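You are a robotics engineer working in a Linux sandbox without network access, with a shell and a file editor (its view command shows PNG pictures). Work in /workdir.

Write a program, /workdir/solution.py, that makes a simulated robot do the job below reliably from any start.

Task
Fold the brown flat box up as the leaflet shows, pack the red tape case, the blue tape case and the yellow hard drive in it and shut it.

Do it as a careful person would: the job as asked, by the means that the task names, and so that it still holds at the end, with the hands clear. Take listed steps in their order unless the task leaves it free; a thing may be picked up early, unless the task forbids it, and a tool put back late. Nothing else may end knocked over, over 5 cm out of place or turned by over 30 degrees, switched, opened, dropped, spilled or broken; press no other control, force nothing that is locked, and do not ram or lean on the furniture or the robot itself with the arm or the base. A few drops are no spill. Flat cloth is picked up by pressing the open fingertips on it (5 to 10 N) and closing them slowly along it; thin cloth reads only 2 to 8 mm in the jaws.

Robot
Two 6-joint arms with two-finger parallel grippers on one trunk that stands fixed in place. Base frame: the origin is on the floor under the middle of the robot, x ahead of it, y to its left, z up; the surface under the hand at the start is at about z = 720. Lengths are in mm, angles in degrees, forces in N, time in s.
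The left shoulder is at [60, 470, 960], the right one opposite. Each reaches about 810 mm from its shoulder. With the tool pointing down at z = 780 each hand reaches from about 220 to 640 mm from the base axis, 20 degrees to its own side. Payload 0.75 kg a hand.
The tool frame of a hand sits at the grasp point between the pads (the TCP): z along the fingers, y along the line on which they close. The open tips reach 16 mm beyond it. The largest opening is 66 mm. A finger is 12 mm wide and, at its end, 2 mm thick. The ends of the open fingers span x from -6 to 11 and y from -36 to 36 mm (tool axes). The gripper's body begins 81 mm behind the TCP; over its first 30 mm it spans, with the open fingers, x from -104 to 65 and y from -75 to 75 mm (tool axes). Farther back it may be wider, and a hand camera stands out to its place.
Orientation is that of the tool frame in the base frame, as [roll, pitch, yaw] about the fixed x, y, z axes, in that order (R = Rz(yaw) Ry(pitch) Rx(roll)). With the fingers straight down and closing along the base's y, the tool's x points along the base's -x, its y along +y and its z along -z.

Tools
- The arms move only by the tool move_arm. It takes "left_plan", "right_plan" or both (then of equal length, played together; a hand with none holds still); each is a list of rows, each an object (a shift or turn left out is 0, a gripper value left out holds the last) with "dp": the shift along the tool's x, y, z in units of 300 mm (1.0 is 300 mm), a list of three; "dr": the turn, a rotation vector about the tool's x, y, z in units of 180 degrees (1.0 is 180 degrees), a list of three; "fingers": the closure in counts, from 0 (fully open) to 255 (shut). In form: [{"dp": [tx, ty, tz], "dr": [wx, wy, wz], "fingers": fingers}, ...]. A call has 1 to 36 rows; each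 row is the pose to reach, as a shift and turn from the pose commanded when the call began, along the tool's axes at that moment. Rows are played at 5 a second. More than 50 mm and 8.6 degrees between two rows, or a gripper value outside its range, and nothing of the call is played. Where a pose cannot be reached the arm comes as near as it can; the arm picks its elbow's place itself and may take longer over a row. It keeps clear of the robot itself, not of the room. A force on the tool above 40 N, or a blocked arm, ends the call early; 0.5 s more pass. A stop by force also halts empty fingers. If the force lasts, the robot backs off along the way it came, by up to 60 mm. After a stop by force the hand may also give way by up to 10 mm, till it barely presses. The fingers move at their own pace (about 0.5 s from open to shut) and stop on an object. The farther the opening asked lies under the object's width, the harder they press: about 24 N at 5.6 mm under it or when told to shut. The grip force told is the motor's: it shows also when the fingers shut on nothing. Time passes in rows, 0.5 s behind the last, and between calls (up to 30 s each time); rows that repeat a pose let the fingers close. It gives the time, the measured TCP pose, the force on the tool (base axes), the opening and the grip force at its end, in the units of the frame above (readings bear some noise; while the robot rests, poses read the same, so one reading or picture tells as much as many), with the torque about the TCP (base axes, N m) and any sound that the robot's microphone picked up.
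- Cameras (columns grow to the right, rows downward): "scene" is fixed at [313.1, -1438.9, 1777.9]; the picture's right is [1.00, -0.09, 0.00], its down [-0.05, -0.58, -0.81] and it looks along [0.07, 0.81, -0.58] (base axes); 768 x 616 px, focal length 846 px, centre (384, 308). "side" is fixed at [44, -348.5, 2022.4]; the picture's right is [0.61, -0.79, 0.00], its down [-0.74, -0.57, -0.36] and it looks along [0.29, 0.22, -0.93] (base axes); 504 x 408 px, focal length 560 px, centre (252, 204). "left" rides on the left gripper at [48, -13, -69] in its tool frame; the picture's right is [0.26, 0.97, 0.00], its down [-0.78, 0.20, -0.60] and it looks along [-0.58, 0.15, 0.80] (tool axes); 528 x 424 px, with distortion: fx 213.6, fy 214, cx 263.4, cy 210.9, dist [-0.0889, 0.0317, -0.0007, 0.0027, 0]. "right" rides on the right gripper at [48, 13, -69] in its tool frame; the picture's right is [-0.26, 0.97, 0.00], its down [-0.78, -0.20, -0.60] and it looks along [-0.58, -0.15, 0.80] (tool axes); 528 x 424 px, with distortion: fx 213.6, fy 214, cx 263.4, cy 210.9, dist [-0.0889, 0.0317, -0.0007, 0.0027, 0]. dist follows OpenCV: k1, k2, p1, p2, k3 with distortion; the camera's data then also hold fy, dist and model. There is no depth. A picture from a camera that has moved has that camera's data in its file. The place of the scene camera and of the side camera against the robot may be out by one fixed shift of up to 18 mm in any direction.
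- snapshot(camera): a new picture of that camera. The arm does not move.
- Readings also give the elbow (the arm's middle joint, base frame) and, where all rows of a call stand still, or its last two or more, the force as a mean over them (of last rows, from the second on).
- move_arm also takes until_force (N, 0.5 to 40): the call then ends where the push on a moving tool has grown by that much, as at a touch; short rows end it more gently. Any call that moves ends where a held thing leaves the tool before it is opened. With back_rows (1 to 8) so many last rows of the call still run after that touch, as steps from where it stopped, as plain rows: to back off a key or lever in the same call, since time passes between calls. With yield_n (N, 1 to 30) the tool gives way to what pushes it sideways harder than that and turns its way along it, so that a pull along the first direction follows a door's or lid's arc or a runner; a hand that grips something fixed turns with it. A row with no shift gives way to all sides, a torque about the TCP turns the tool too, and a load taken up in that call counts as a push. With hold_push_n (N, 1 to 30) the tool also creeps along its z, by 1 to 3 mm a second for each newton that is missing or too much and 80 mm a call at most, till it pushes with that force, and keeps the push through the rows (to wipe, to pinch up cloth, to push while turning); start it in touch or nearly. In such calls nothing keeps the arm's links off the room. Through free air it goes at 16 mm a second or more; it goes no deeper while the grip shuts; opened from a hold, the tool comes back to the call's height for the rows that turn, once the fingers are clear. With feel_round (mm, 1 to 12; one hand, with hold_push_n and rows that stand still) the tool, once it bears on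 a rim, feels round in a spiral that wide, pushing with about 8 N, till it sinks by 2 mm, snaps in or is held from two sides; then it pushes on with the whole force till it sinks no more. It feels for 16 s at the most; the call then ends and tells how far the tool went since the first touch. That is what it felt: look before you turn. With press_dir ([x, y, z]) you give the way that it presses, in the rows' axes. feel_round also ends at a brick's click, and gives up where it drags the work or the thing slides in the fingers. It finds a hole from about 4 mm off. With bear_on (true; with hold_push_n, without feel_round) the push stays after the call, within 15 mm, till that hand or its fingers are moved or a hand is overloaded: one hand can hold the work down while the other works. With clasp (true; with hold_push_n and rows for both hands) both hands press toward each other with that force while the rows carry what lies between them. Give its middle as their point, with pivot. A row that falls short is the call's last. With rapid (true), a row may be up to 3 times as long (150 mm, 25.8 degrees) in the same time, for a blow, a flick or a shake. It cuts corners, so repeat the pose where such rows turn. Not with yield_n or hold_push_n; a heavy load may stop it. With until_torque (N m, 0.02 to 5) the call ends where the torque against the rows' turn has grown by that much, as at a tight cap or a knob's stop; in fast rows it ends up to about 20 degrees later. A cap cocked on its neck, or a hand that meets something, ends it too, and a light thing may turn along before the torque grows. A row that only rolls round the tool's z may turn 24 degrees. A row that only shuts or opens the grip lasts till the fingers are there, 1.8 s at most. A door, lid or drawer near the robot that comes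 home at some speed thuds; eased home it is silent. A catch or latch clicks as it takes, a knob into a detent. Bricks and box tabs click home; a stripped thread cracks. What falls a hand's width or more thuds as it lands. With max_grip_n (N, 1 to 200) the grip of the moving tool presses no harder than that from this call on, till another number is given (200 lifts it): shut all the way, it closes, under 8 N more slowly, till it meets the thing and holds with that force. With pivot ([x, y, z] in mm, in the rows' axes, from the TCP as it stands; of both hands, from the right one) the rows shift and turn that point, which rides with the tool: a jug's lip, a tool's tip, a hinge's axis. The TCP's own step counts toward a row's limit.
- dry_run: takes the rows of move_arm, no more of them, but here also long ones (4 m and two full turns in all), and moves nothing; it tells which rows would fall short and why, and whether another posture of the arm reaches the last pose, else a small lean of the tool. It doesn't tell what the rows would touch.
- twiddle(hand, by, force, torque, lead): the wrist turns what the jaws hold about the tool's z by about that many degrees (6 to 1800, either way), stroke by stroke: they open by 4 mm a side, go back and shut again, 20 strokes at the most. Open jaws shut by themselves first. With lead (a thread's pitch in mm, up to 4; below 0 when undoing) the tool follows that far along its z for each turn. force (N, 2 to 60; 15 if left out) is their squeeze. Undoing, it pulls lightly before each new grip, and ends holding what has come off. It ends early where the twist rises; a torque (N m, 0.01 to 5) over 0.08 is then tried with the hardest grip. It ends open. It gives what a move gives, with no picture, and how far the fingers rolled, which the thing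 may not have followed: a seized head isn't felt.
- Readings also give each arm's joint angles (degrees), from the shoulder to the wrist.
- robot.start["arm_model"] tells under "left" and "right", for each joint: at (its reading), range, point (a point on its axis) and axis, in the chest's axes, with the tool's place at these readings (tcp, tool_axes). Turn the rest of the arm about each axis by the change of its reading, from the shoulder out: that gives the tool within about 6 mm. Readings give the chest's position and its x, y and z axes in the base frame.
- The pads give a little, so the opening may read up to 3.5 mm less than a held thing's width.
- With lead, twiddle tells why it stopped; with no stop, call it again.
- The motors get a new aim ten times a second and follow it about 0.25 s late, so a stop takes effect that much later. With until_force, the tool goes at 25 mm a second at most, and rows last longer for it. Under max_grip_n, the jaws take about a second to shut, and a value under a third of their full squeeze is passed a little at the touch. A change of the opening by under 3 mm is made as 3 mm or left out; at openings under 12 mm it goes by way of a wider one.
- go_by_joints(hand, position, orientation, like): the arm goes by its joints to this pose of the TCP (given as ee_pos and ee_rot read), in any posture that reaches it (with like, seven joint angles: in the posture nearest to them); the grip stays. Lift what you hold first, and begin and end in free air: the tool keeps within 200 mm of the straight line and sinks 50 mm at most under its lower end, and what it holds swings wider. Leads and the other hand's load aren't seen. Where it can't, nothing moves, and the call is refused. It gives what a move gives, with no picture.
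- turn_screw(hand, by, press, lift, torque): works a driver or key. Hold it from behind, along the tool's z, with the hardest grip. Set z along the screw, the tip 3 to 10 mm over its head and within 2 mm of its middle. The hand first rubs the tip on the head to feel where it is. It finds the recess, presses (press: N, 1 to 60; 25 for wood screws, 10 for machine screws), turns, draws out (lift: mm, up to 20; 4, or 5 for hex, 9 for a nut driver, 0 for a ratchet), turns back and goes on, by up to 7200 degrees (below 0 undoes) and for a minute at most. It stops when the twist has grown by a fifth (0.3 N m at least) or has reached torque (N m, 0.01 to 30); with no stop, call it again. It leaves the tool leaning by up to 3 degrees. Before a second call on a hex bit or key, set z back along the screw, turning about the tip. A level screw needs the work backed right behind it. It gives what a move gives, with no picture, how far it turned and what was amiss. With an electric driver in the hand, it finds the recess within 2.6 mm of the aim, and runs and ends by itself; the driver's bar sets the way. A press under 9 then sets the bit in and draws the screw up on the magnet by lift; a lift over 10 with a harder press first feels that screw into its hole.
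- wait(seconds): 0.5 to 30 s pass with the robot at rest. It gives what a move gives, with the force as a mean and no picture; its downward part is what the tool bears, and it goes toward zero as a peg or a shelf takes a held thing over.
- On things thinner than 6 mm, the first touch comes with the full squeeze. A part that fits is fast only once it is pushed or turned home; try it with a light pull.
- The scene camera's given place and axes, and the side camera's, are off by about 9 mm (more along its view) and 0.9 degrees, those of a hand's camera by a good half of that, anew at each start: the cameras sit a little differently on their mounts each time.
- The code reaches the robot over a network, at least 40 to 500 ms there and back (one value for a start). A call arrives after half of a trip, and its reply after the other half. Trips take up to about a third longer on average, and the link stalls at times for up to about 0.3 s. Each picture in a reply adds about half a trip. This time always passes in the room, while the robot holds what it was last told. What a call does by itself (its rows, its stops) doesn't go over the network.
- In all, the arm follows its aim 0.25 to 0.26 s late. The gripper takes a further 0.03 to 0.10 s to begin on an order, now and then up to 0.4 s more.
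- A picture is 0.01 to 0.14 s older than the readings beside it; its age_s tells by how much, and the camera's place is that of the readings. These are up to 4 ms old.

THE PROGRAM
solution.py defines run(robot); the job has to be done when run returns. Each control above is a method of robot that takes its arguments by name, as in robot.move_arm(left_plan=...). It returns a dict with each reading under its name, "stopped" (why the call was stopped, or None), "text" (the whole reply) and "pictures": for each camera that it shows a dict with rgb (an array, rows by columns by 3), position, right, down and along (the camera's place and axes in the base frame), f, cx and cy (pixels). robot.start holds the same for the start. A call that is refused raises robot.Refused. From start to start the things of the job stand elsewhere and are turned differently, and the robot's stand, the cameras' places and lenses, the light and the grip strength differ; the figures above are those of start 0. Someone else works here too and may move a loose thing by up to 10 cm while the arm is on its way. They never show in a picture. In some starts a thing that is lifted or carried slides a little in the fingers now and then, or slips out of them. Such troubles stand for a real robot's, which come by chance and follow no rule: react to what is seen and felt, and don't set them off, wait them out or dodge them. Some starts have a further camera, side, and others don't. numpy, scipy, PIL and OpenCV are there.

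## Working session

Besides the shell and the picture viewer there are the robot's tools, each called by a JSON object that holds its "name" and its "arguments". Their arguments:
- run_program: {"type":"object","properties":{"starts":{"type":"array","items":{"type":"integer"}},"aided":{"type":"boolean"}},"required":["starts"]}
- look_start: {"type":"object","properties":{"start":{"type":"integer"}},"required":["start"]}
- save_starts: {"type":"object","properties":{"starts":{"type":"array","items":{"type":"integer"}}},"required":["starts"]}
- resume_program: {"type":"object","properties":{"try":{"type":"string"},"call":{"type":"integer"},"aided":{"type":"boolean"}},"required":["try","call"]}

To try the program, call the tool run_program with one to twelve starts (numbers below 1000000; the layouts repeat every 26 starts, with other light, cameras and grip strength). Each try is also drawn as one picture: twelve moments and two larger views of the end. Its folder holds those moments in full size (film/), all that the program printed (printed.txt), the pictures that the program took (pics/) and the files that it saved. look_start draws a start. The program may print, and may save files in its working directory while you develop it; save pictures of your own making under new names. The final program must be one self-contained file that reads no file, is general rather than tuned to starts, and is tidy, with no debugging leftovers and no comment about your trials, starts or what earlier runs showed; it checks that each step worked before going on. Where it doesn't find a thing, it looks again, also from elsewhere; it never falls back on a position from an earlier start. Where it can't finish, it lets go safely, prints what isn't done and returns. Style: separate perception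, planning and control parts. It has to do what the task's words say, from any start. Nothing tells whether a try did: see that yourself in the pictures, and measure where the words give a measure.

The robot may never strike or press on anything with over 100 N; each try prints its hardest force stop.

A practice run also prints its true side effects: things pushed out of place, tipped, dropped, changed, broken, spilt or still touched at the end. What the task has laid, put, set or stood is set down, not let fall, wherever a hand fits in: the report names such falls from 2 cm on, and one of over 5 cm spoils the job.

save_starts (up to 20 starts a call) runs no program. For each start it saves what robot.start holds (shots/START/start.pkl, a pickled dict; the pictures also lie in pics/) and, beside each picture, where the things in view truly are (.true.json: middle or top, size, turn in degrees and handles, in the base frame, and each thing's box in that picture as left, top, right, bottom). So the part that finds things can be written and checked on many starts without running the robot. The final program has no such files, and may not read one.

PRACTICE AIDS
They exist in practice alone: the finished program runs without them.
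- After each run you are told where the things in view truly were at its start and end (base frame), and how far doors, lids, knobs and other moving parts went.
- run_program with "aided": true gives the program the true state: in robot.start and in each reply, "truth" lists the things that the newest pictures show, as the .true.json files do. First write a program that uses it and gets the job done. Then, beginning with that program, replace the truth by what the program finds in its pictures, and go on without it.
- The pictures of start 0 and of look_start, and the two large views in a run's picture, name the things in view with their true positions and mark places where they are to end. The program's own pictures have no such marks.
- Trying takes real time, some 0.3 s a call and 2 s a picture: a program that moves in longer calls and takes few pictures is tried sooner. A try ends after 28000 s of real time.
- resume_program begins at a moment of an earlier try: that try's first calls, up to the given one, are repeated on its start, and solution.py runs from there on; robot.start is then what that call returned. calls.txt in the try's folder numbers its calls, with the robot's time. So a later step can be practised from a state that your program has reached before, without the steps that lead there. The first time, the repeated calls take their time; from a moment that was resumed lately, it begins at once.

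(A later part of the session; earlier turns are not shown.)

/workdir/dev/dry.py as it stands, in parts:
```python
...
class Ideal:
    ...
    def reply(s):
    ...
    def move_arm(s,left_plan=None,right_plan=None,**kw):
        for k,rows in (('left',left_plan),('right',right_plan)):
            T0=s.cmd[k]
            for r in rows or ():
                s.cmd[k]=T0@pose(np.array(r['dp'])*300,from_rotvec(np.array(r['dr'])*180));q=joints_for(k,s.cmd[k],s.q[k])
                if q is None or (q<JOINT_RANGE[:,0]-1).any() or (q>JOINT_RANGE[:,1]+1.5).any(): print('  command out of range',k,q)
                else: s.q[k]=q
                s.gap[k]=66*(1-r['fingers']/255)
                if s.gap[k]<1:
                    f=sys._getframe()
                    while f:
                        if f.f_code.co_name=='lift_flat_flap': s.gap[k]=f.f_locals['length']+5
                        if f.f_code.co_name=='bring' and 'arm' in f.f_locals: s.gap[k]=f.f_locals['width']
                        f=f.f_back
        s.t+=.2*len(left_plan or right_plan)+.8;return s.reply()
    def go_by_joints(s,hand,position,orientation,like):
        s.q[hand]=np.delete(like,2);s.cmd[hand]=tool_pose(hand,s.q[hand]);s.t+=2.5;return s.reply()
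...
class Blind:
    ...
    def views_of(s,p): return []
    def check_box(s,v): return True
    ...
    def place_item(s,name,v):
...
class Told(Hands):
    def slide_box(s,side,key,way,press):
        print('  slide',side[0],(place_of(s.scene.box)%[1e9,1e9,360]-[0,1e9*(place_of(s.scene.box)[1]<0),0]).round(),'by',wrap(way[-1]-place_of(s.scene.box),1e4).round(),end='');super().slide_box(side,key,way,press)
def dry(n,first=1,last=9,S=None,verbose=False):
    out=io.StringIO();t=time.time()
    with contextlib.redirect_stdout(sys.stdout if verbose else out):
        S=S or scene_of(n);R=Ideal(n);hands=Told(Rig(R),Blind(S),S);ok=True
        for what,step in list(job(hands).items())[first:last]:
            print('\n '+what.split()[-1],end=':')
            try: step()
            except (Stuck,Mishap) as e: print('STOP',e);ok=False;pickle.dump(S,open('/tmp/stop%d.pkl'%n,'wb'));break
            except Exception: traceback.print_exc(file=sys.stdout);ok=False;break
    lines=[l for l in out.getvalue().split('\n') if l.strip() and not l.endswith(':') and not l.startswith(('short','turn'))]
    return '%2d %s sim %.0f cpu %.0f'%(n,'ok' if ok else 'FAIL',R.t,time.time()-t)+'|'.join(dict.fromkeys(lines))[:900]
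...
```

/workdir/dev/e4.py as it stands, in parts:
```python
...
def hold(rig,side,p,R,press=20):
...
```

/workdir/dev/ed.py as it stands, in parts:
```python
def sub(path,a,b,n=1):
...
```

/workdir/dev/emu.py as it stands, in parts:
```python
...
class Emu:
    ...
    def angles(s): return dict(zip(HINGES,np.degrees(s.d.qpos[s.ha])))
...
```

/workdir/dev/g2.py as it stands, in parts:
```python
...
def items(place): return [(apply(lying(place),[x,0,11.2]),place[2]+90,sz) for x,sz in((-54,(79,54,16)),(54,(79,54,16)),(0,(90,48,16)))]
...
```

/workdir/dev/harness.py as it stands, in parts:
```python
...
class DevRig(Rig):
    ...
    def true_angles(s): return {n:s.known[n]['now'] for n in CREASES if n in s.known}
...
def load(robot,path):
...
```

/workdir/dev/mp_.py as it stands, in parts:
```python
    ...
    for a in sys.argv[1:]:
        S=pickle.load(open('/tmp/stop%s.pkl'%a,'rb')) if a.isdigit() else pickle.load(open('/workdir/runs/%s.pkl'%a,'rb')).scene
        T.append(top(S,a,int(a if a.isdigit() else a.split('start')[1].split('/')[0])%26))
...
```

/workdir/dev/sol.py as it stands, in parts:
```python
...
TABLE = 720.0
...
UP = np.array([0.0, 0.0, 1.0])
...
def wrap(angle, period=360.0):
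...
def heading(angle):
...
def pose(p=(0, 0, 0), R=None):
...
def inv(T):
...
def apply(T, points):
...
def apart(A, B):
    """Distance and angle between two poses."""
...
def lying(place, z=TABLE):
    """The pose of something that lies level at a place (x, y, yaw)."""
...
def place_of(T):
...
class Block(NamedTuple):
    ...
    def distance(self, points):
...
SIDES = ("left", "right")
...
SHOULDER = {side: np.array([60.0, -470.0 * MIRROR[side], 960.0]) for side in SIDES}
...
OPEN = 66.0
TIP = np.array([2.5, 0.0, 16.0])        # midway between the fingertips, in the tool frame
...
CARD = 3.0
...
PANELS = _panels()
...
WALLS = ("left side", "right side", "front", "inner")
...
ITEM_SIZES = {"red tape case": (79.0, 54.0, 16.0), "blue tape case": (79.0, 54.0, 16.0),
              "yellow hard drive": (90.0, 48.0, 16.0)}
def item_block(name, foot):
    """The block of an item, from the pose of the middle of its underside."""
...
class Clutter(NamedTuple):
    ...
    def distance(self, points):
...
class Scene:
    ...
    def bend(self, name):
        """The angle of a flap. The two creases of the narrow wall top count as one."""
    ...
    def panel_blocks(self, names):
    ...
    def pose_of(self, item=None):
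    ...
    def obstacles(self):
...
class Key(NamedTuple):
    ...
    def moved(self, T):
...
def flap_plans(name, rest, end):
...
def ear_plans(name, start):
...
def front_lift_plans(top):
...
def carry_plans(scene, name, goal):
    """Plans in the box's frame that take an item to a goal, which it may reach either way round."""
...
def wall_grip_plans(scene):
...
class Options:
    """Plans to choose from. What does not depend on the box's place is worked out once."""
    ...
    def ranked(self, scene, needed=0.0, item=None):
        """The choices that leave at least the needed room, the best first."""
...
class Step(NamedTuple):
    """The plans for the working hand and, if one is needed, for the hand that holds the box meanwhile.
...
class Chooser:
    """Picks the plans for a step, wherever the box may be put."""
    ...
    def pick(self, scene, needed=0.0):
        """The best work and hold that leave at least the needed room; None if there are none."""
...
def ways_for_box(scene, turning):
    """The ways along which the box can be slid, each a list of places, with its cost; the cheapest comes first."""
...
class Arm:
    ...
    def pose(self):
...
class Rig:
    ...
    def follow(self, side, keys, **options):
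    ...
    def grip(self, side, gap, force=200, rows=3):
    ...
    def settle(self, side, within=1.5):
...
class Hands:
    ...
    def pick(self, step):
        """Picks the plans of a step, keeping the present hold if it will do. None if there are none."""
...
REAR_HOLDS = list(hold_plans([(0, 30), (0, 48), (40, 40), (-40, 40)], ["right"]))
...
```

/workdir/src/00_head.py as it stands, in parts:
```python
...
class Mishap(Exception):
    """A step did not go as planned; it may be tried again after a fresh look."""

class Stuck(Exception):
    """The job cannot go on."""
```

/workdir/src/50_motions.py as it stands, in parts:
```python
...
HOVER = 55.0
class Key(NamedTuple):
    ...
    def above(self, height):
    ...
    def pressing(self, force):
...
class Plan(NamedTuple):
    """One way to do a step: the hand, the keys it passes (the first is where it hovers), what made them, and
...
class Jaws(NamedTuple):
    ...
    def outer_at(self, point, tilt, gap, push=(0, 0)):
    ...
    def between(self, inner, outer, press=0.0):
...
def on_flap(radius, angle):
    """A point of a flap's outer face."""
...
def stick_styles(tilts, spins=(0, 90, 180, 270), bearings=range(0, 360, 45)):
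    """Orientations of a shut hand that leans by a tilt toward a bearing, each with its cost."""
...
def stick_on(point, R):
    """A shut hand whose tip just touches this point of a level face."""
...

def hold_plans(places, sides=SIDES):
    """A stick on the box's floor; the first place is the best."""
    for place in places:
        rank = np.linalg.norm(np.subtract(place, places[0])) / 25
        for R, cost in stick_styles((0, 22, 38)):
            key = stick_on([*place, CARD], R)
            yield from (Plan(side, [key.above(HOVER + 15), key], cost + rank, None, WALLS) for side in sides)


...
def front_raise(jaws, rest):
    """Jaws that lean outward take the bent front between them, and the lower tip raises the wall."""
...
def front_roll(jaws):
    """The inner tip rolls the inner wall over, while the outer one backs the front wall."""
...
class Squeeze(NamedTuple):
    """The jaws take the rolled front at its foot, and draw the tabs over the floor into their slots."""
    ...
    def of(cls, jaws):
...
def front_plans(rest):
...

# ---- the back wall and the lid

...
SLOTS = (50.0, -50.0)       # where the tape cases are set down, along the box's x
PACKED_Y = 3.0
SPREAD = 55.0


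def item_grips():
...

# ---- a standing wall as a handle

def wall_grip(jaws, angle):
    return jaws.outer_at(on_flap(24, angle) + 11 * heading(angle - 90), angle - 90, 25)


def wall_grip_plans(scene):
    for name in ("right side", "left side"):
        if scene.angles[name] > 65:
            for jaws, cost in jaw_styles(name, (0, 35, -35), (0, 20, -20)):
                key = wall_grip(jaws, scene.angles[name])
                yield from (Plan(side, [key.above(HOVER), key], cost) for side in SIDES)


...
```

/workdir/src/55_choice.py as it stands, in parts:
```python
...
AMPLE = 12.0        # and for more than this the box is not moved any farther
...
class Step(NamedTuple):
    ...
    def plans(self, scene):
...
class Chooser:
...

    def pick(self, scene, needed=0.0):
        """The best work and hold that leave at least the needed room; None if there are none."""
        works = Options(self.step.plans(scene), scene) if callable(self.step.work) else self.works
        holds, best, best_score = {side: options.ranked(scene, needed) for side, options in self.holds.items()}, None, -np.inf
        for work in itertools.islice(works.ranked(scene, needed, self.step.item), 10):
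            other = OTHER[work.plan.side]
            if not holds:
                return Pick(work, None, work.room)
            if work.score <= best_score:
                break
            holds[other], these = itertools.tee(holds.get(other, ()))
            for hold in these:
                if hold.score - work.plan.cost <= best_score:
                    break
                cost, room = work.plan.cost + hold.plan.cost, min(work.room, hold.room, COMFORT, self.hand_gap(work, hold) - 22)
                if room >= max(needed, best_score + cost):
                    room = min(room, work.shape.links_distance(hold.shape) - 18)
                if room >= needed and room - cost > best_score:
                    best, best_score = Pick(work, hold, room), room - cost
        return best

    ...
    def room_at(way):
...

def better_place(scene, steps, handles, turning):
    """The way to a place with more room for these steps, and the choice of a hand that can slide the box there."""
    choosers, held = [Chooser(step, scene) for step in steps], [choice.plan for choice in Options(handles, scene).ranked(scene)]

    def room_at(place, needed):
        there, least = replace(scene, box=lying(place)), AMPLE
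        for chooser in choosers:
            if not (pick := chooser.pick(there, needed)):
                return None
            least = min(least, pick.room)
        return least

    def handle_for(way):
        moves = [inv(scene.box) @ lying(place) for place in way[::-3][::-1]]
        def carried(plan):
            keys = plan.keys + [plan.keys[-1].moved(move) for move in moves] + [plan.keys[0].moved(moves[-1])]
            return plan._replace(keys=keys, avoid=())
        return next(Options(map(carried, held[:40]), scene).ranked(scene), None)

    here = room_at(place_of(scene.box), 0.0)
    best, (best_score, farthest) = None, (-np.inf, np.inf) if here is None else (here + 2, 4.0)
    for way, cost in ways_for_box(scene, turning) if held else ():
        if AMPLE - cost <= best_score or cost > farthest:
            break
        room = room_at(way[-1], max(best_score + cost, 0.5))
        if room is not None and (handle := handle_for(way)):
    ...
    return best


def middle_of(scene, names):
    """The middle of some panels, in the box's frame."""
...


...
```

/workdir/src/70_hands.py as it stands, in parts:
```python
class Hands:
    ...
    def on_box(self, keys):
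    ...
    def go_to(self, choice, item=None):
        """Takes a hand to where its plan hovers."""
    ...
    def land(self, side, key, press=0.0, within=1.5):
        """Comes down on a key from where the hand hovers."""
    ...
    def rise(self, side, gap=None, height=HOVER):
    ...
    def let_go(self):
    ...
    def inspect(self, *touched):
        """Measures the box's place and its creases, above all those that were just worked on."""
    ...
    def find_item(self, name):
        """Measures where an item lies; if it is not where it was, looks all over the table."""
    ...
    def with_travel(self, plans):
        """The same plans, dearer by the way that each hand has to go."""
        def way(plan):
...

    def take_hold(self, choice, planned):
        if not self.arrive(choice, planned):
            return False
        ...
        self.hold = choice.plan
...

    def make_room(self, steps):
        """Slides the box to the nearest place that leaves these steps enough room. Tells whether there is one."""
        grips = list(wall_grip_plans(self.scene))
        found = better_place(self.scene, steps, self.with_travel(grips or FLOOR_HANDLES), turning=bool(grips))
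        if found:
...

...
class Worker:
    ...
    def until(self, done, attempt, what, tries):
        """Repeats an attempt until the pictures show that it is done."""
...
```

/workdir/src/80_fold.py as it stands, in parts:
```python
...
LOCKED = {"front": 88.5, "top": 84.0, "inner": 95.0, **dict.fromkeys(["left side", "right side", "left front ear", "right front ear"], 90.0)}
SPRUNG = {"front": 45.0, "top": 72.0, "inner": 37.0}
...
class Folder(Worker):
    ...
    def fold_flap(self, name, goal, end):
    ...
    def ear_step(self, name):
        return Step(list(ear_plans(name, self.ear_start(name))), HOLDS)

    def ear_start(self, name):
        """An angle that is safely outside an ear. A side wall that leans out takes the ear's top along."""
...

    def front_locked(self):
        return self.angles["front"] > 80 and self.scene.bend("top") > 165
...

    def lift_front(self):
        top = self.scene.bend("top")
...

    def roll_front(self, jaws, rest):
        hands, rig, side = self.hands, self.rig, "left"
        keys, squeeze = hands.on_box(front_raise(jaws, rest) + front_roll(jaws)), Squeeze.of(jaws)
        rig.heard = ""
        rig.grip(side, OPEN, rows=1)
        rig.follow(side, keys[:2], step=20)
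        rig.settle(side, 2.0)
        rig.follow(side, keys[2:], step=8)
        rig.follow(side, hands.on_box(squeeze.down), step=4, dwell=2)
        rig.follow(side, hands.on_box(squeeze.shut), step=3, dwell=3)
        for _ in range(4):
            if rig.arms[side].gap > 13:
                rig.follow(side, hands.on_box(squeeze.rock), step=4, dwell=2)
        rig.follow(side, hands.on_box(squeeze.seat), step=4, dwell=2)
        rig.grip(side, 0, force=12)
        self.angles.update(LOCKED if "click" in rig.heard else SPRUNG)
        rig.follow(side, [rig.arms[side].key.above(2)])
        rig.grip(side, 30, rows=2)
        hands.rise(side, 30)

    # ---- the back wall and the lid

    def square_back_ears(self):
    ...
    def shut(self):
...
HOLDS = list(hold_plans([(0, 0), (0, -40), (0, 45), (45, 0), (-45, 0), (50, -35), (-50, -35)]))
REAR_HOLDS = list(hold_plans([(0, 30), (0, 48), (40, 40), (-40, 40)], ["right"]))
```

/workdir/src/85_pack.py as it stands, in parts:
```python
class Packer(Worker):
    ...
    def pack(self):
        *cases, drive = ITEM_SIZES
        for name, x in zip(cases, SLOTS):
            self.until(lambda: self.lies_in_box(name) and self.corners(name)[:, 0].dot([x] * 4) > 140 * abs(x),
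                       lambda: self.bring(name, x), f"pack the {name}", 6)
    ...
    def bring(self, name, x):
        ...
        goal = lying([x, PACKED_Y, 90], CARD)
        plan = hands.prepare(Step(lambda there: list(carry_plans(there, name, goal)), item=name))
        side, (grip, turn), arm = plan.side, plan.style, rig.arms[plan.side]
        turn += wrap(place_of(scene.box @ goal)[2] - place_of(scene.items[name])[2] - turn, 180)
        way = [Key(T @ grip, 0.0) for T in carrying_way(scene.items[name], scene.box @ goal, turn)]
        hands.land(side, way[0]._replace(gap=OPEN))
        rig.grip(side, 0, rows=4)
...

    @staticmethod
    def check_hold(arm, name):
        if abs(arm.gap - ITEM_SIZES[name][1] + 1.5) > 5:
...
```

View /workdir/viz/m.png

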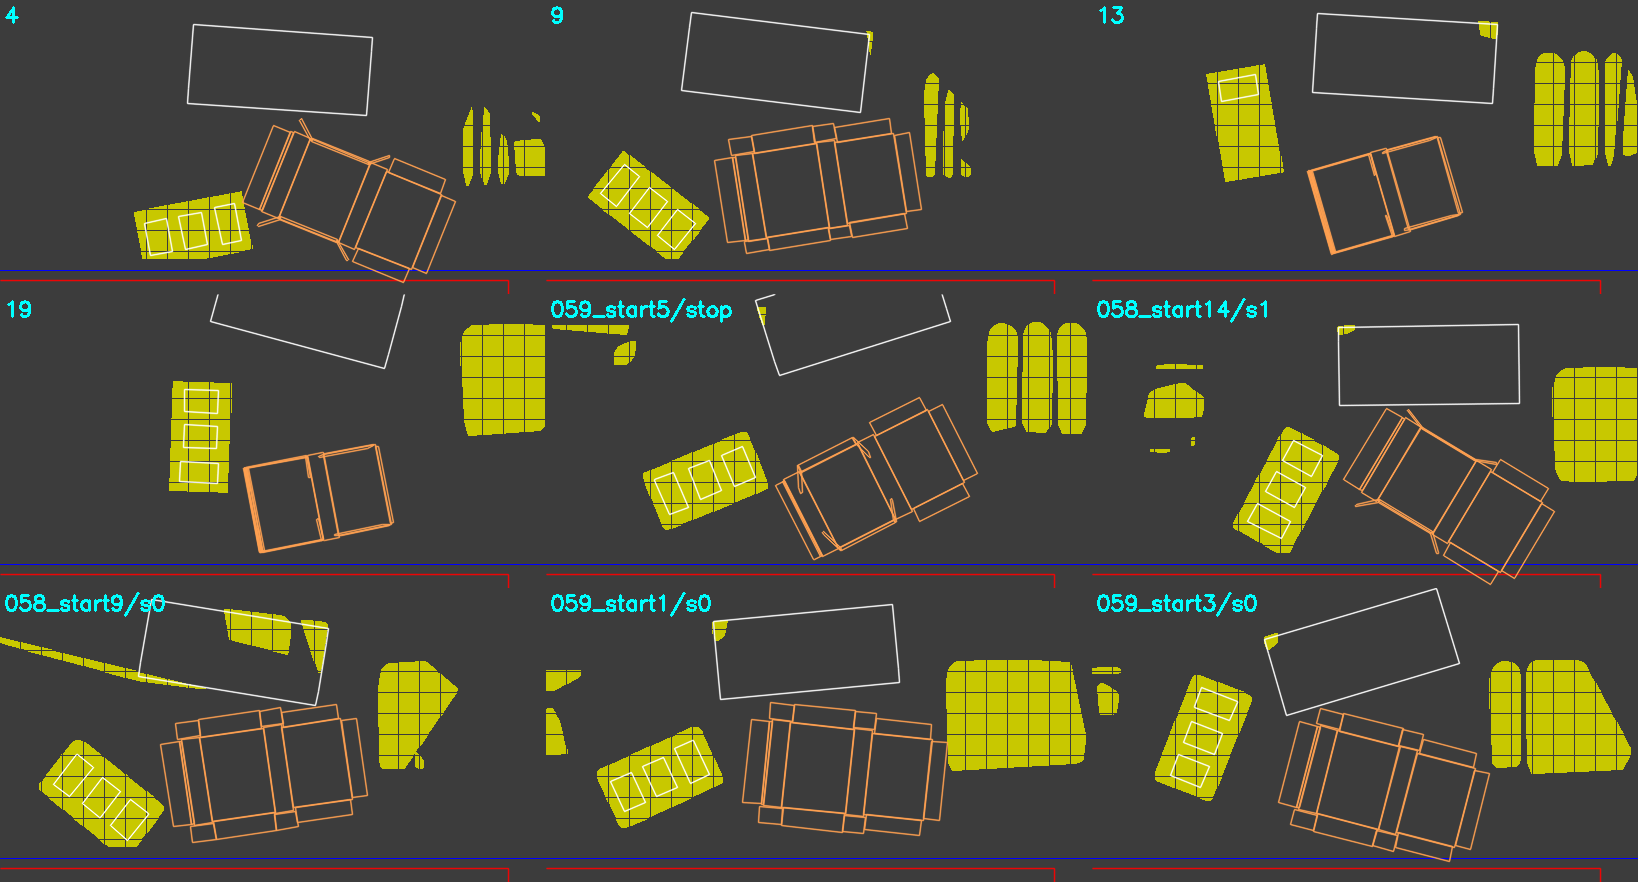

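```bash
cd /workdir/dev; export OMP_NUM_THREADS=1 OPENBLAS_NUM_THREADS=1; cat why.py | head -40; sed -n 60,148p ../src/20_arms.py
```

```text
from g4 import *
def why(ch,S,other=None):
    p=ch.plan;way=joint_way(p.side,[S.box@k.pose for k in p.keys])
    if way is None: return p.side[0]+' unreachable'
    shape=ArmShape.joined([ArmShape.at(p.side,q,k.gap) for q,k in zip(way,p.keys)])
    d=dict(ends=2*(min((way-JOINT_RANGE[:,0]).min(),(JOINT_RANGE[:,1]-way).min())-6),elbow=way[:,2].min()-34,wrist=(way[:,4]*np.sign(way[0,4])).min()-12,stand=shape.distance_to_block(STAND)-15,table=4*(shape.palm[:,2].min()-TABLE-3.5))
    if S.obstacles(): d['things']=min(shape.distance_to_block(b)-6 for b in S.obstacles())
    if p.avoid: B=S.panel_blocks();d['panels']=3*(min(B[n].distance(shape.hand).min() for n in p.avoid)-6)
    if other is not None and other.shape is not None: d['arm']=shape.distance_to_arm(other.shape)-18
    return p.side[0]+' c%.1f '%p.cost+' '.join('%s %.0f'%kv for kv in d.items() if kv[1]<10)
def explain(name,place):
    A,st=ST[name];S=Scene(box=lying(place),angles=dict(A));w,h,room=st.choose(S)
    print(name,place,'room %.0f'%room,'| work',why(w,S,h),'| hold',why(h,S) if h else '')
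if __name__=='__main__':
    for n in sys.argv[1:]:
        for place in [(340,-100,180),(380,-60,180),(380,-20,180),(380,-60,210),(380,-60,150),(420,-20,180),(420,-60,195)]: explain(n,place)
    """How far a point of the tool moves for a degree of each joint."""
    here = apply(tool_pose(side, q), point)
    return np.array([apply(tool_pose(side, q + step), point) - here for step in np.eye(6) * 1e-3]).T * 1e3


def tips_at(point, R):
    """The tool pose that has the middle between its fingertips at this point."""
    return pose(np.asarray(point, float) - R @ TIP, R)


def finger_outline(back):
    """Extent of a finger so far behind its tip: from and to along x, inner and outer face along y."""
    depths = [0, 66, 72, 88]
    return (np.interp(back, depths, [-3.5, -27, -19, -19]), np.interp(back, depths, [8.5, 29, 19, 19]),
            0.078 * back, min(1.6 + 0.42 * back, 26.0))


def _finger_skin():
    points = []
    for back in (0, 8, 16, 25, 34, 44, 55, 66, 88):
        low, high, inner, outer = finger_outline(back)
        points.append(grid((low, high), (inner, outer), [TIP[2] - back]))
    return np.vstack(points)


def _palm_skin(side):
    camera = grid((-13, 13), (-13, 13), (-10, 12)) + [52, 13 * MIRROR[side], -76]
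    return np.vstack([grid((-20, 20), np.linspace(-75, 75, 7), (-73, -100)), grid((-40, 28), (-24, 24), (-90, -135)),
                      grid((-65, -85, -105), (-23, 0, 23), (-100, -140)), grid([-116], (-23, 23), (-112, -125)),
                      grid((-28, 28), (-28, 28), (-165, -200, -225)), camera])


FINGER_SKIN = _finger_skin()
PALM_SKIN = {side: _palm_skin(side) for side in SIDES}
LINK_RADIUS = 38.0


def arm_solids(side, q, gap):
    """Sets of points whose hulls cover an arm in a picture: the two fingers first, then the palm and the links."""
    (elbow, wrist, _), T = chain(side, q), tool_pose(side, q)
    finger = np.vstack([FINGER_SKIN, grid((-30, 30), (8, 50), (-52, -75))]) + [0, gap / 2, 0]
    joints, cube = [SHOULDER[side] - 130 * UP, SHOULDER[side], elbow, wrist], grid(*[(-LINK_RADIUS, LINK_RADIUS)] * 3)
    return [apply(T, part) for part in (finger, finger * [1, -1, 1], PALM_SKIN[side])] + [
        np.vstack([a + cube, b + cube]) for a, b in zip(joints, joints[1:])]


def hand_skin(side, poses, gaps):
    """Points on the fingers and points on the palm of a hand, at all of some tool poses."""
    finger = FINGER_SKIN + np.multiply.outer(gaps, [[0, 0.5, 0]])
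    return [(part @ poses[:, :3, :3].transpose(0, 2, 1) + poses[:, None, :3, 3]).reshape(-1, 3)
            for part in (np.hstack([finger, finger * [1, -1, 1]]), PALM_SKIN[side])]


def link_points(side, way):
    """Points along the middle of the upper arm and the forearm, at all of some sets of joint angles."""
    elbow, wrist, _ = chain(side, way)
    spaced = lambda a, b, shares: (a + np.multiply.outer(shares, b - a)).reshape(-1, 3)
    return np.vstack([spaced(SHOULDER[side], elbow, np.arange(2, 7) / 6), spaced(elbow, wrist, np.arange(1, 9) / 8)])


def least_distance(points, others):
    """Between two sets of points, as far as it is under 100 mm."""
    near = lambda a, b: a[((a > b.min(0, initial=np.inf) - 100) & (a < b.max(0, initial=-np.inf) + 100)).all(1)]
    points = near(points, others)
    return cdist(points, near(others, points)).min(initial=100.0)


class ArmShape(NamedTuple):
    """Points on the skin of the fingers and of the palm, and points along the middle of the links."""
    fingers: np.ndarray
    palm: np.ndarray
    links: np.ndarray

    @classmethod
    def at(cls, side, way, gap):
        poses = np.array([tool_pose(side, q) for q in way])
        return cls(*hand_skin(side, poses, np.full(len(way), gap)), link_points(side, np.array(way)))

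    @property
    def hand(self):
        return np.vstack([self.fingers, self.palm])

    def links_distance(self, other):
        """The least distance between two arms, but for that between their hands."""
        return min(least_distance(self.links, other.hand), least_distance(other.links, self.hand),
                   least_distance(self.links, other.links) - LINK_RADIUS + 2) - LINK_RADIUS - 2

    def distance_to_arm(self, other):
        return min(self.links_distance(other), least_distance(self.hand, other.hand) - 4)
```

```bash
cd /workdir/dev; export OMP_NUM_THREADS=1 OPENBLAS_NUM_THREADS=1; cat > why.py <<'E'
"""why a step finds no plan"""
from pv import *
def parts(ch,S,item=None):
    w=ch.joints;sh=ch.shape;P=np.vstack(sh);rad=LINK_RADIUS*(np.arange(len(P))>=len(sh.fingers)+len(sh.palm));ends=np.minimum(w-JOINT_RANGE[:,0],JOINT_RANGE[:,1]-w).min(0)
    d={'end%d'%ends.argmin():2*(ends.min()-4.5),'elbow':w[:,2].min()-30,'wrist':np.abs(w[:,4]).min()-11,'stand':(STAND.distance(P)-rad).min()-15,'table':4*(sh.palm[:,2].min()-TABLE-3.5)}
    for k,b in S.obstacles().items():
        if k!=item: d[k[:4]]=(b.distance(P)-rad)[len(sh.fingers) if item and k=='clutter' else 0:].min()-6
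    if ch.plan.avoid: d['panels']=3*(min(b.distance(sh.hand).min() for b in S.panel_blocks(ch.plan.avoid))-6)
    return '%s c%.1f '%(ch.plan.side[0],ch.plan.cost)+' '.join('%s %.0f'%kv for kv in d.items() if kv[1]<8)
def explain(step,S):
    p=Chooser(step,S).pick(S,-40)
    if not p: return 'none'
    return 'room %.0f work %s | hold %s'%(p.room,parts(p.work,S,step.item),parts(p.hold,S) if p.hold else '')
def survey_places(step,S,turning=True,every=7,top=5):
    W=list(ways_for_box(S,turning));C=Chooser(step,S);out=[];P=np.array([w[-1] for w,c in W]).reshape(-1,3)
    print('reachable',len(W),P.min(0,initial=999).round(),P.max(0,initial=-999).round(),'here',place_of(S.box).round(),explain(step,S))
    for w,c in W[::max(every,len(W)//150)]:
        p=C.pick(replace(S,box=lying(w[-1])),-12)
        if p: out.append((p.room,c,w[-1]))
    print(' feasible',sum(r>0.5 for r,*_ in out),'of',len(W[::max(every,len(W)//150)]))
    for r,c,p in sorted(out,key=lambda o:-o[0])[:top]: print('  ',p.round(),'cost %.1f'%c,explain(step,replace(S,box=lying(p))))
def stop(a): return pickle.load(open('/tmp/stop%s.pkl'%a,'rb')) if a.isdigit() else pickle.load(open('/workdir/runs/%s.pkl'%a,'rb')).scene
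def carry(S,name,x): goal=lying([x,PACKED_Y,90],CARD);return Step(lambda there:list(carry_plans(there,name,goal)),item=name)
E
cat > /tmp/a1.py <<'E'
from why import *
S=stop('059_start5/stop');print(S.angles['left side'],S.angles['right side']);survey_places(Step(list(front_lift_plans(67)),REAR_HOLDS),S,every=3)
print([c.plan.side[0] for c in Options(list(wall_grip_plans(S)),S).ranked(S)])
S=stop('4');survey_places(Step(list(ear_plans('right back ear',-60)),HOLDS),S,every=3)
S=stop('9');survey_places(Step(list(flap_plans('right side',0,160))),S,False,every=1)
S=stop('13');survey_places(carry(S,'yellow hard drive',0),S)
S=stop('19');survey_places(carry(S,'red tape case',50),S)
E
PYTHONPATH=.:$PYTHONPATH python3 /tmp/a1.py
```

```text
68.46711059304135 81.76854867747363
reachable 1534 [ 310. -349. -225.] [ 520.  -94. -137.] here [ 370. -169. -153.] none
 feasible 3 of 154
   [ 400. -154. -225.] cost 5.4 room 6 work l c12.7 end1 8 | hold r c3.8 
   [ 430. -139. -225.] cost 5.9 room 6 work l c12.7 end1 7 | hold r c3.8 
   [ 325. -109. -209.] cost 5.0 room 2 work l c5.3 end1 4 clut 2 | hold r c4.5 
   [ 355. -139. -209.] cost 4.3 room -0 work l c9.3 end1 -0 elbow 7 | hold r c3.8 end5 5 wrist 4
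   [ 370. -109. -201.] cost 4.0 room -1 work l c8.0 end5 -1 wrist 4 clut -0 red  3 | hold r c3.8 
['r', 'r', 'r', 'r', 'r', 'r']
reachable 499 [ 291. -403.  134.] [ 456. -208.  222.] here [ 396. -223.  158.] room -17 work r c0.0 stand -17 | hold l c6.2 end5 -9 yell -2 panels -10
 feasible 0 of 167
   [ 336. -223.  190.] cost 3.2 room -4 work r c5.0 stand -3 | hold l c6.2 end1 -4
   [ 381. -208.  190.] cost 2.5 room -4 work r c1.5  | hold l c6.2 end1 -4 yell 1
   [ 321. -238.  222.] cost 5.4 room -7 work r c1.5  | hold l c6.2 end1 -7 stand 0
   [ 396. -208.  190.] cost 2.3 room -8 work r c2.2  | hold l c6.2 end1 -8 yell 1
   [ 321. -238.  206.] cost 4.3 room -9 work r c1.5 stand -5 | hold l c5.4 end1 -9 stand 0
reachable 16 [ 306.  -49. -171.] [ 396.  -19. -171.] here [ 396.  -34. -171.] room 0 work r c2.0 stand 0 | hold 
 feasible 0 of 16
   [ 396.  -19. -171.] cost 0.5 room 0 work r c2.0 stand 0 | hold 
   [ 381.  -34. -171.] cost 0.5 room -14 work r c2.0 stand -14 | hold 
   [ 381.  -19. -171.] cost 0.7 room -14 work r c2.0 stand -14 | hold 
reachable 1738 [ 306. -248. -220.] [ 501.  202. -140.] here [ 366.  -68. -164.] room -1 work l c4.6 end1 -1 wrist 6 | hold 
 feasible 0 of 158
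   [ 351.  -68. -156.] cost 0.7 room -1 work l c4.7 end1 -1 wrist 0 | hold 
   [ 381.  -38. -172.] cost 1.4 room -1 work l c4.5 end1 -1 | hold 
   [ 396. -113. -156.] cost 2.1 room -1 work l c4.7 end1 -1 | hold 
   [ 321. -173. -164.] cost 4.1 room -1 work l c4.6 end1 -1 | hold 
   [ 381.  -83. -172.] cost 0.9 room -1 work l c4.5 end1 -1 | hold 
reachable 1962 [ 305. -306. -225.] [ 530.  -81. -137.] here [ 350. -126. -169.] room -30 work l c4.7 end1 -30 elbow -13 | hold 
 feasible 0 of 151
```

```bash
cd /workdir/dev; export OMP_NUM_THREADS=1 OPENBLAS_NUM_THREADS=1; cat > /tmp/a1.py <<'E'
from why import *
S=stop('059_start5/stop');st=Step(list(front_lift_plans(67)),REAR_HOLDS);C=Chooser(st,S);n=0
held=list(Options(list(wall_grip_plans(S)),S).ranked(S));print([(c.plan.cost,apply(c.plan.keys[1].pose,TIP).round(),parts(c,S)) for c in held])
for w,c in ways_for_box(S,True):
    if C.pick(replace(S,box=lying(w[-1])),.5):
        moves=[inv(S.box)@lying(p) for p in w[::-3][::-1]]
        P=[p.plan._replace(keys=p.plan.keys+[p.plan.keys[-1].moved(m) for m in moves]+[p.plan.keys[0].moved(moves[-1])]) for p in held]
        ch=next(Options(P,S).ranked(S,-40),None);print(w[-1].round(),len(w),'%.1f'%c,ch and parts(ch,S));n+=1
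        if n>7: break
E
PYTHONPATH=.:$PYTHONPATH python3 /tmp/a1.py; grep -n "ls=\|rs=" ../runs/059_start5/printed.txt | tail -3;  python3 - <<'E'
import pickle,sys
sys.path.insert(0,'.')
from harness import *
H=pickle.load(open('/workdir/runs/059_start5/stop.pkl','rb'));print(H.rig.true_angles())
E
```

```text
[(2.3333333333333335, array([105.,  35.,  25.]), 'r c2.3 '), (2.3333333333333335, array([105.,  35.,  25.]), 'r c2.3 stand 7'), (9.0, array([105.,  35.,  27.]), 'r c9.0 '), (9.0, array([105.,  35.,  27.]), 'r c9.0 '), (6.666666666666667, array([105.,   0.,  27.]), 'r c6.7 stand 8'), (6.666666666666667, array([105.,   0.,  27.]), 'r c6.7 stand 5')]
[ 355. -109. -185.] 4 3.1 r c2.3 end5 -2 stand -24
[ 340. -109. -185.] 4 3.2 r c2.3 end5 -7 stand -24
[ 340. -139. -193.] 5 3.4 r c2.3 end5 -23 stand -24
[ 325. -109. -185.] 4 3.4 r c2.3 stand -30
[ 310. -109. -185.] 4 3.5 None
[ 325. -139. -193.] 5 3.6 r c2.3 stand -35
[ 340. -124. -193.] 5 3.6 r c2.3 end5 -23 stand -24
[ 325. -124. -193.] 5 3.7 r c2.3 stand -35
8:118 t179 *ls=35   
9:135 t208 *ls=92(87) lfe=-13 lbe=-11   
16:245 t370 ls=67 *lfe=71(62)  DOUBT 
{'front': 0.0, 'top': 69.8, 'inner': 1.4, 'back': -0.1, 'lid': 0.1, 'tuck': 0.0, 'right side': 83.3, 'right front ear': 69.8, 'right back ear': 73.2, 'right wing': 0.2, 'left side': 72.2, 'left front ear': 62.2, 'left back ear': 71.8, 'left wing': 0.1}
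```

```bash
cd /workdir/dev; export OMP_NUM_THREADS=1 OPENBLAS_NUM_THREADS=1; cat > /tmp/e1.py <<'E'
from ed import *
P='src/50_motions.py'
between(P,'def wall_grip(','def wall_grip_plans','''def wall_grip(jaws, angle):
    """Jaws astride a wall; they set it upright as they shut."""
    upright = np.clip(angle, 84, 94)
    return jaws.outer_at(on_flap(24, upright) + (11 + 0.6 * max(upright - angle, 0)) * heading(upright - 90), upright - 90,
                         25 + 0.6 * abs(upright - angle))


''')
sub(P,'if scene.angles[name] > 65:','if scene.angles[name] > 62:')
sub(P,'''def hold_plans(places, sides=SIDES):
    """A stick on the box's floor; the first place is the best."""
    for place in places:
        rank = np.linalg.norm(np.subtract(place, places[0])) / 25
        for R, cost in stick_styles((0, 22, 38)):
            key = stick_on([*place, CARD], R)
            yield from (Plan(side, [key.above(HOVER + 15), key], cost + rank, None, WALLS) for side in sides)
''','''def hold_plans(places, sides=SIDES):
    """A stick on the box's floor, or on its front while that lies flat. The first place is the best."""
    for place in places:
        rank = np.linalg.norm(np.subtract(place, places[0])) / 25
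        for R, cost in stick_styles((0, 22, 38)):
            key, walls = stick_on([*place, CARD], R), WALLS[:2 if place[1] < -70 else None]
            yield from (Plan(side, [key.above(HOVER + 15), key], cost + rank, None, walls) for side in sides)
''')
sub(P,'''# ---- a standing wall as a handle''','''def drag_plans(scene, name, shift):
    """Plans in the box's frame for a stick on an item, which draws it along."""
    start, end = (apply(inv(scene.box), scene.items[name][:3, 3] + UP * ITEM_SIZES[name][2] + way) for way in (0, shift))
    for R, cost in stick_styles((0, 22, 32, 40)):
        keys = [stick_on(start, R).above(HOVER), stick_on(start, R), stick_on(end, R), stick_on(end, R).above(HOVER)]
        yield from (Plan(side, keys, cost) for side in SIDES)


# ---- a standing wall as a handle''')
P='src/55_choice.py'
sub(P,'''PARK = ''','''SCANT = -4.0        # as a last resort the margins are cut by so much
PARK = ''')
sub(P,'''def middle_of(''','''def nearer_place(scene, name):
    """The shift that brings an item nearest to a shoulder, on the same support and clear of the other items."""
    block, clutter = item_block(name, scene.items[name]), scene.bystanders["clutter"]
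    core, reach = block._replace(half=block.half * [0.5, 0.5, 0]).corners * [1, 1, 0], np.linalg.norm
    others = [other for key, other in scene.obstacles().items() if key not in (name, "clutter")] + scene.panel_blocks(PANELS)

    def free(shift):
        return (((clutter.distance(core + shift) > 0) == (scene.items[name][2, 3] < TABLE + 6)).all()
                and all(other.distance(block.corners + shift).min() > 14 for other in others))

    shifts = [length * np.array([*heading(way), 0]) for way in range(0, 360, 15) for length in (25, 45, 65)]
    return min(filter(free, shifts), default=None, key=lambda shift: min(reach(block.pose[:3, 3] + shift - SHOULDER[side]) for side in SIDES))


def middle_of(''')
sub(P,"def better_place(scene, steps, handles, turning):","def better_place(scene, steps, handles, turning, least=0.0):")
sub(P,'''        there, least = replace(scene, box=lying(place)), AMPLE
        for chooser in choosers:
            if not (pick := chooser.pick(there, needed)):
                return None
            least = min(least, pick.room)
        return least
''','''        there, room = replace(scene, box=lying(place)), AMPLE
        for chooser in choosers:
            if not (pick := chooser.pick(there, needed)):
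                return None
            room = min(room, pick.room)
        return room
''')
sub(P,"here = room_at(place_of(scene.box), 0.0)","here = room_at(place_of(scene.box), least)")
sub(P,"max(best_score + cost, 0.5))","max(best_score + cost, least + 0.5))")
P='src/70_hands.py'
between(P,'    def pick(self','    def take_hold(','''    def pick(self, step, needed=0.0):
        """Picks the plans of a step, keeping the present hold if it will do. None if there are none."""
        step = step._replace(work=self.with_travel(step.plans(self.scene)))
        keeping = any(plan is self.hold for plan in step.hold)
        return (keeping and Chooser(step._replace(hold=[self.hold]), self.scene).pick(self.scene, 3)
                or Chooser(step, self.scene).pick(self.scene, needed))

    def prepare(self, step, *later):
        """Makes room for a step, and if it can for later ones too; sets the holding hand and brings the working
        one over its work. Gives that hand's plan."""
        moves, looks = 0, 0
        while moves < 5 and looks < 5:
            pick = self.pick(step, SCANT)
            if not pick or pick.room < (2 if moves == 0 else 0 if moves < 3 else SCANT):
                if later and self.make_room([step, *later]) or self.make_room([step]) or not pick and self.make_room([step], SCANT):
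                    moves += 1
                    continue
            if not pick:
                raise OutOfReach("no hand can get at the work")
            planned, looks = self.scene.pose_of(step.item), looks + 1
            if not (pick.hold and pick.hold.plan is self.hold):
                self.let_go()
                if pick.hold and not self.take_hold(pick.hold, planned, looks > 2):
                    continue
            if self.arrive(pick.work, planned, step.item, looks > 2):
                return pick.work.plan
            self.let_go()
        raise Mishap("things do not stay where they are seen")

    def arrive(self, choice, planned, item=None, trusting=False):
        """Takes a hand over its work and looks. Tells whether the box, or the item, is still where it was.

        If the box cannot be made out from there, it is looked at from elsewhere, unless that has just been done.
        """
        self.go_to(choice, item)
        views = self.eyes.views_of(apply(self.arms[choice.plan.side].pose, TIP + [0, 0, HOVER]))
        if item and not self.eyes.place_item(item, views) and not trusting:
            self.find_item(item)
            return False
        if not item and not self.eyes.check_box(views) and not trusting:
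            self.inspect()
            return False
        distance, angle = apart(planned, self.scene.pose_of(item))
        return distance < 14 and angle < (8 if item else 4)

''')
sub(P,'''    def take_hold(self, choice, planned):
        if not self.arrive(choice, planned):''','''    def take_hold(self, choice, planned, trusting):
        if not self.arrive(choice, planned, trusting=trusting):''')
sub(P,"def make_room(self, steps):","def make_room(self, steps, least=0.0):")
sub(P,"turning=bool(grips))","bool(grips), least)")
sub('src/00_head.py','''class Stuck(''','''class OutOfReach(Mishap):
    """No motion for a step is within the arms' reach."""


class Stuck(''')
P='src/85_pack.py'
sub(P,'''        *cases, drive = ITEM_SIZES
        for name, x in zip(cases, SLOTS):
''','''        *cases, drive = ITEM_SIZES
        for name, x in reversed(list(zip(cases, SLOTS))):
''')
sub(P,'''        plan = hands.prepare(Step(lambda there: list(carry_plans(there, name, goal)), item=name))
''','''        try:
            plan = hands.prepare(Step(lambda there: list(carry_plans(there, name, goal)), item=name))
        except OutOfReach:
            return self.draw_nearer(name)
''')
sub(P,'''    @staticmethod
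    def check_hold''','''    def draw_nearer(self, name):
        hands, scene, shift = self.hands, self.scene, nearer_place(self.scene, name)
        if shift is None:
            raise OutOfReach(f"the {name} cannot be drawn nearer")
        planned, box = scene.items[name], scene.box
        plan = hands.prepare(Step(lambda there: list(drag_plans(there, name, shift)), item=name))
        start, end = (key.moved(pose(scene.items[name][:3, 3] - planned[:3, 3]) @ box) for key in plan.keys[1:3])
        hands.land(plan.side, start, press=DRAG, within=3)
        self.rig.follow(plan.side, [end.pressing(DRAG)], step=6)
        scene.items[name] = pose(shift) @ scene.items[name]
        hands.rise(plan.side)
        hands.find_item(name)

    @staticmethod
    def check_hold''')
sub('src/50_motions.py',"SPREAD = 55.0\n","SPREAD = 55.0\nDRAG = 7.0                  # the force on an item that is drawn nearer\n")
P='src/80_fold.py'
sub(P,"self.ear_start(name))), HOLDS)","self.ear_start(name))), HOLDS + FRONT_HOLDS)")
sub(P,"REAR_HOLDS = ","FRONT_HOLDS = [plan._replace(cost=plan.cost + 5) for plan in hold_plans([(0, -98), (0, -145), (50, -145), (-50, -145)], [\"left\"])]\nREAR_HOLDS = ")
between(P,'    def front_locked(','    def lift_front(','''    def front_rolled(self):
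        return self.angles["front"] > 80 and self.scene.bend("top") > 160

    def close_front(self):
        """The front holds only once its tabs have clicked home."""
        def attempt():
            if self.front_rolled():
                jaws = self.hands.prepare(Step(list(front_plans(28)), REAR_HOLDS)).style
                self.rig.follow("left", [Squeeze.of(jaws).down[0].moved(self.scene.box).above(HOVER + 10)], step=20)
            else:
                self.fold_flap("top", 56, 122)
                self.until(lambda: self.angles["front"] >= 16, self.lift_front, "lift the front wall", 3)
                jaws = self.hands.prepare(Step(list(front_plans(self.angles["front"])), REAR_HOLDS)).style
                self.roll_front(jaws, self.angles["front"])
            self.seat_front(jaws)
            self.hands.inspect("front", "top", "inner")

        self.rig.heard = ""
        self.until(lambda: self.front_rolled() and "click" in self.rig.heard, attempt, "lock the front wall", 7)
        self.angles.update(LOCKED)
        self.scene.fast.update(LOCKED)

''')
between(P,'    def roll_front(','    # ---- the back wall and the lid','''    def roll_front(self, jaws, rest):
        keys = self.hands.on_box(front_raise(jaws, rest) + front_roll(jaws))
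        self.rig.grip("left", OPEN, rows=1)
        self.rig.follow("left", keys[:2], step=20)
        self.rig.settle("left", 2.0)
        self.rig.follow("left", keys[2:], step=8)

    def seat_front(self, jaws):
        hands, rig, side, squeeze = self.hands, self.rig, "left", Squeeze.of(jaws)
        rig.follow(side, hands.on_box(squeeze.down), step=4, dwell=2)
        rig.follow(side, hands.on_box(squeeze.shut), step=3, dwell=3)
        for _ in range(4):
            if rig.arms[side].gap > 13:
                rig.follow(side, hands.on_box(squeeze.rock), step=4, dwell=2)
        rig.follow(side, hands.on_box(squeeze.seat), step=4, dwell=2)
        rig.grip(side, 0, force=12)
        self.angles.update(LOCKED if "click" in rig.heard else SPRUNG)
        rig.follow(side, [rig.arms[side].key.above(2)])
        rig.grip(side, 30, rows=2)
        hands.rise(side, 30)

''')
P='dev/dry.py'
sub(P,"return s.reply()\n    def go_by","r=s.reply();r['text']='heard: click, click';return r\n    def go_by")
sub(P,"print('\\n '+what","print('\\n '+what")
sub(P,"def slide_box(s,side,key,way,press):\n        print('  slide',side[0],(place_of(s.scene.box)%[1e9,1e9,360]-[0,1e9*(place_of(s.scene.box)[1]<0),0]).round(),'by',wrap(way[-1]-place_of(s.scene.box),1e4).round(),end='')","def prepare(s,*a):\n        r=super().prepare(*a);p=s.pick(a[0],SCANT)\n        if p and p.room<0: print(' room%.0f'%p.room,end='')\n        return r\n    def slide_box(s,side,key,way,press):\n        print(' %s>%d,%d,%d'%(side[0],*way[-1][:2],way[-1][2]%360),end='')")
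E
PYTHONPATH=.:$PYTHONPATH python3 /tmp/e1.py; python3 build.py; time python3 dry.py 4 9 13 19 14
```

```text
 4 FAIL sim 223 cpu 56 in: r>396,-222,174turn the right front ear in: no hand can get at the work|STOP could not turn the right front ear in
 9 ok sim 1011 cpu 26 up: l>396,-34,189 r>381,-34,189 room-1 r>366,-19,197| in: l>376,-20,181| wall: r>360,-2,165 r>315,12,157| flaps: l>375,12,189| box:turn 132.7660264841619
13 ok sim 967 cpu 55 up: r>415,-168,180| in: r>373,-198,180| wall: r>373,-134,140| flaps: r>433,-134,172| ears: r>384,-91,188| box: room-1| box:turn 138.0091380361273
19 ok sim 974 cpu 43 up: r>428,-260,191| in: r>384,-202,167| wall: r>321,-124,167| flaps: r>351,-124,199| box: r>357,-132,199| box:turn 140.00676705815147
14 ok sim 940 cpu 28 in: r>409,-243,174 r>379,-213,166| wall: r>316,-136,150| flaps: r>376,-136,190| ears: r>338,-125,190| box:turn 142.8954433219115
real	1m50.190s
user	3m21.343s
sys	0m6.359s
```

```bash
cd /workdir; ls; cat solution.py; wc -l src/*.py; ls dev; ls runs | tail -8
```

```text
dev
pics
runs
shots
solution.py
src
start0
viz
import sys; sys.path.insert(0,'/workdir/dev')
from harness import *
@guard
def run(robot): chain_of(setup(robot))
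    31 src/00_head.py
   142 src/10_geometry.py
   148 src/20_arms.py
   139 src/30_box.py
   165 src/40_views.py
   263 src/42_shapes.py
   212 src/45_eyes.py
   445 src/50_motions.py
   277 src/55_choice.py
   205 src/60_control.py
   243 src/70_hands.py
   303 src/80_fold.py
    82 src/85_pack.py
    21 src/90_run.py
  2676 total
__pycache__
box.py
build.py
calib.py
cam.py
clear.py
ctl.py
data.py
dry.py
e1.py
e2.py
e3.py
e4.py
e5.py
e6.py
ed.py
emu.py
exp.py
f1.py
f2.py
f3.py
f4.py
f5.py
f6.py
fit0.pkl
fit0.py
fit1.py
fit2.py
fit3.py
fit4.py
fit5.py
g1.py
g2.py
g3.py
g4.py
g5.py
h1.py
harness.py
kin.py
last.sh
layouts.py
m1.py
m2.py
m3.py
mont.py
mp_.py
p0.py
p1.py
pv.py
see.py
show.sh
skills.py
sol.py
t.py
t1.py
t10.py
t11.py
t12.py
t13.py
t2.py
t3.py
t4.py
t5.py
t6.py
t7.py
t8.py
t9.py
t_find.py
t_leaf.py
t_ortho.py
t_sag.py
t_vary.py
v1.py
v2.py
v3.py
why.py
x1.py
058_start22
058_start9
059_start1
059_start3
059_start5
059_start6
059_start7
059_start8
```

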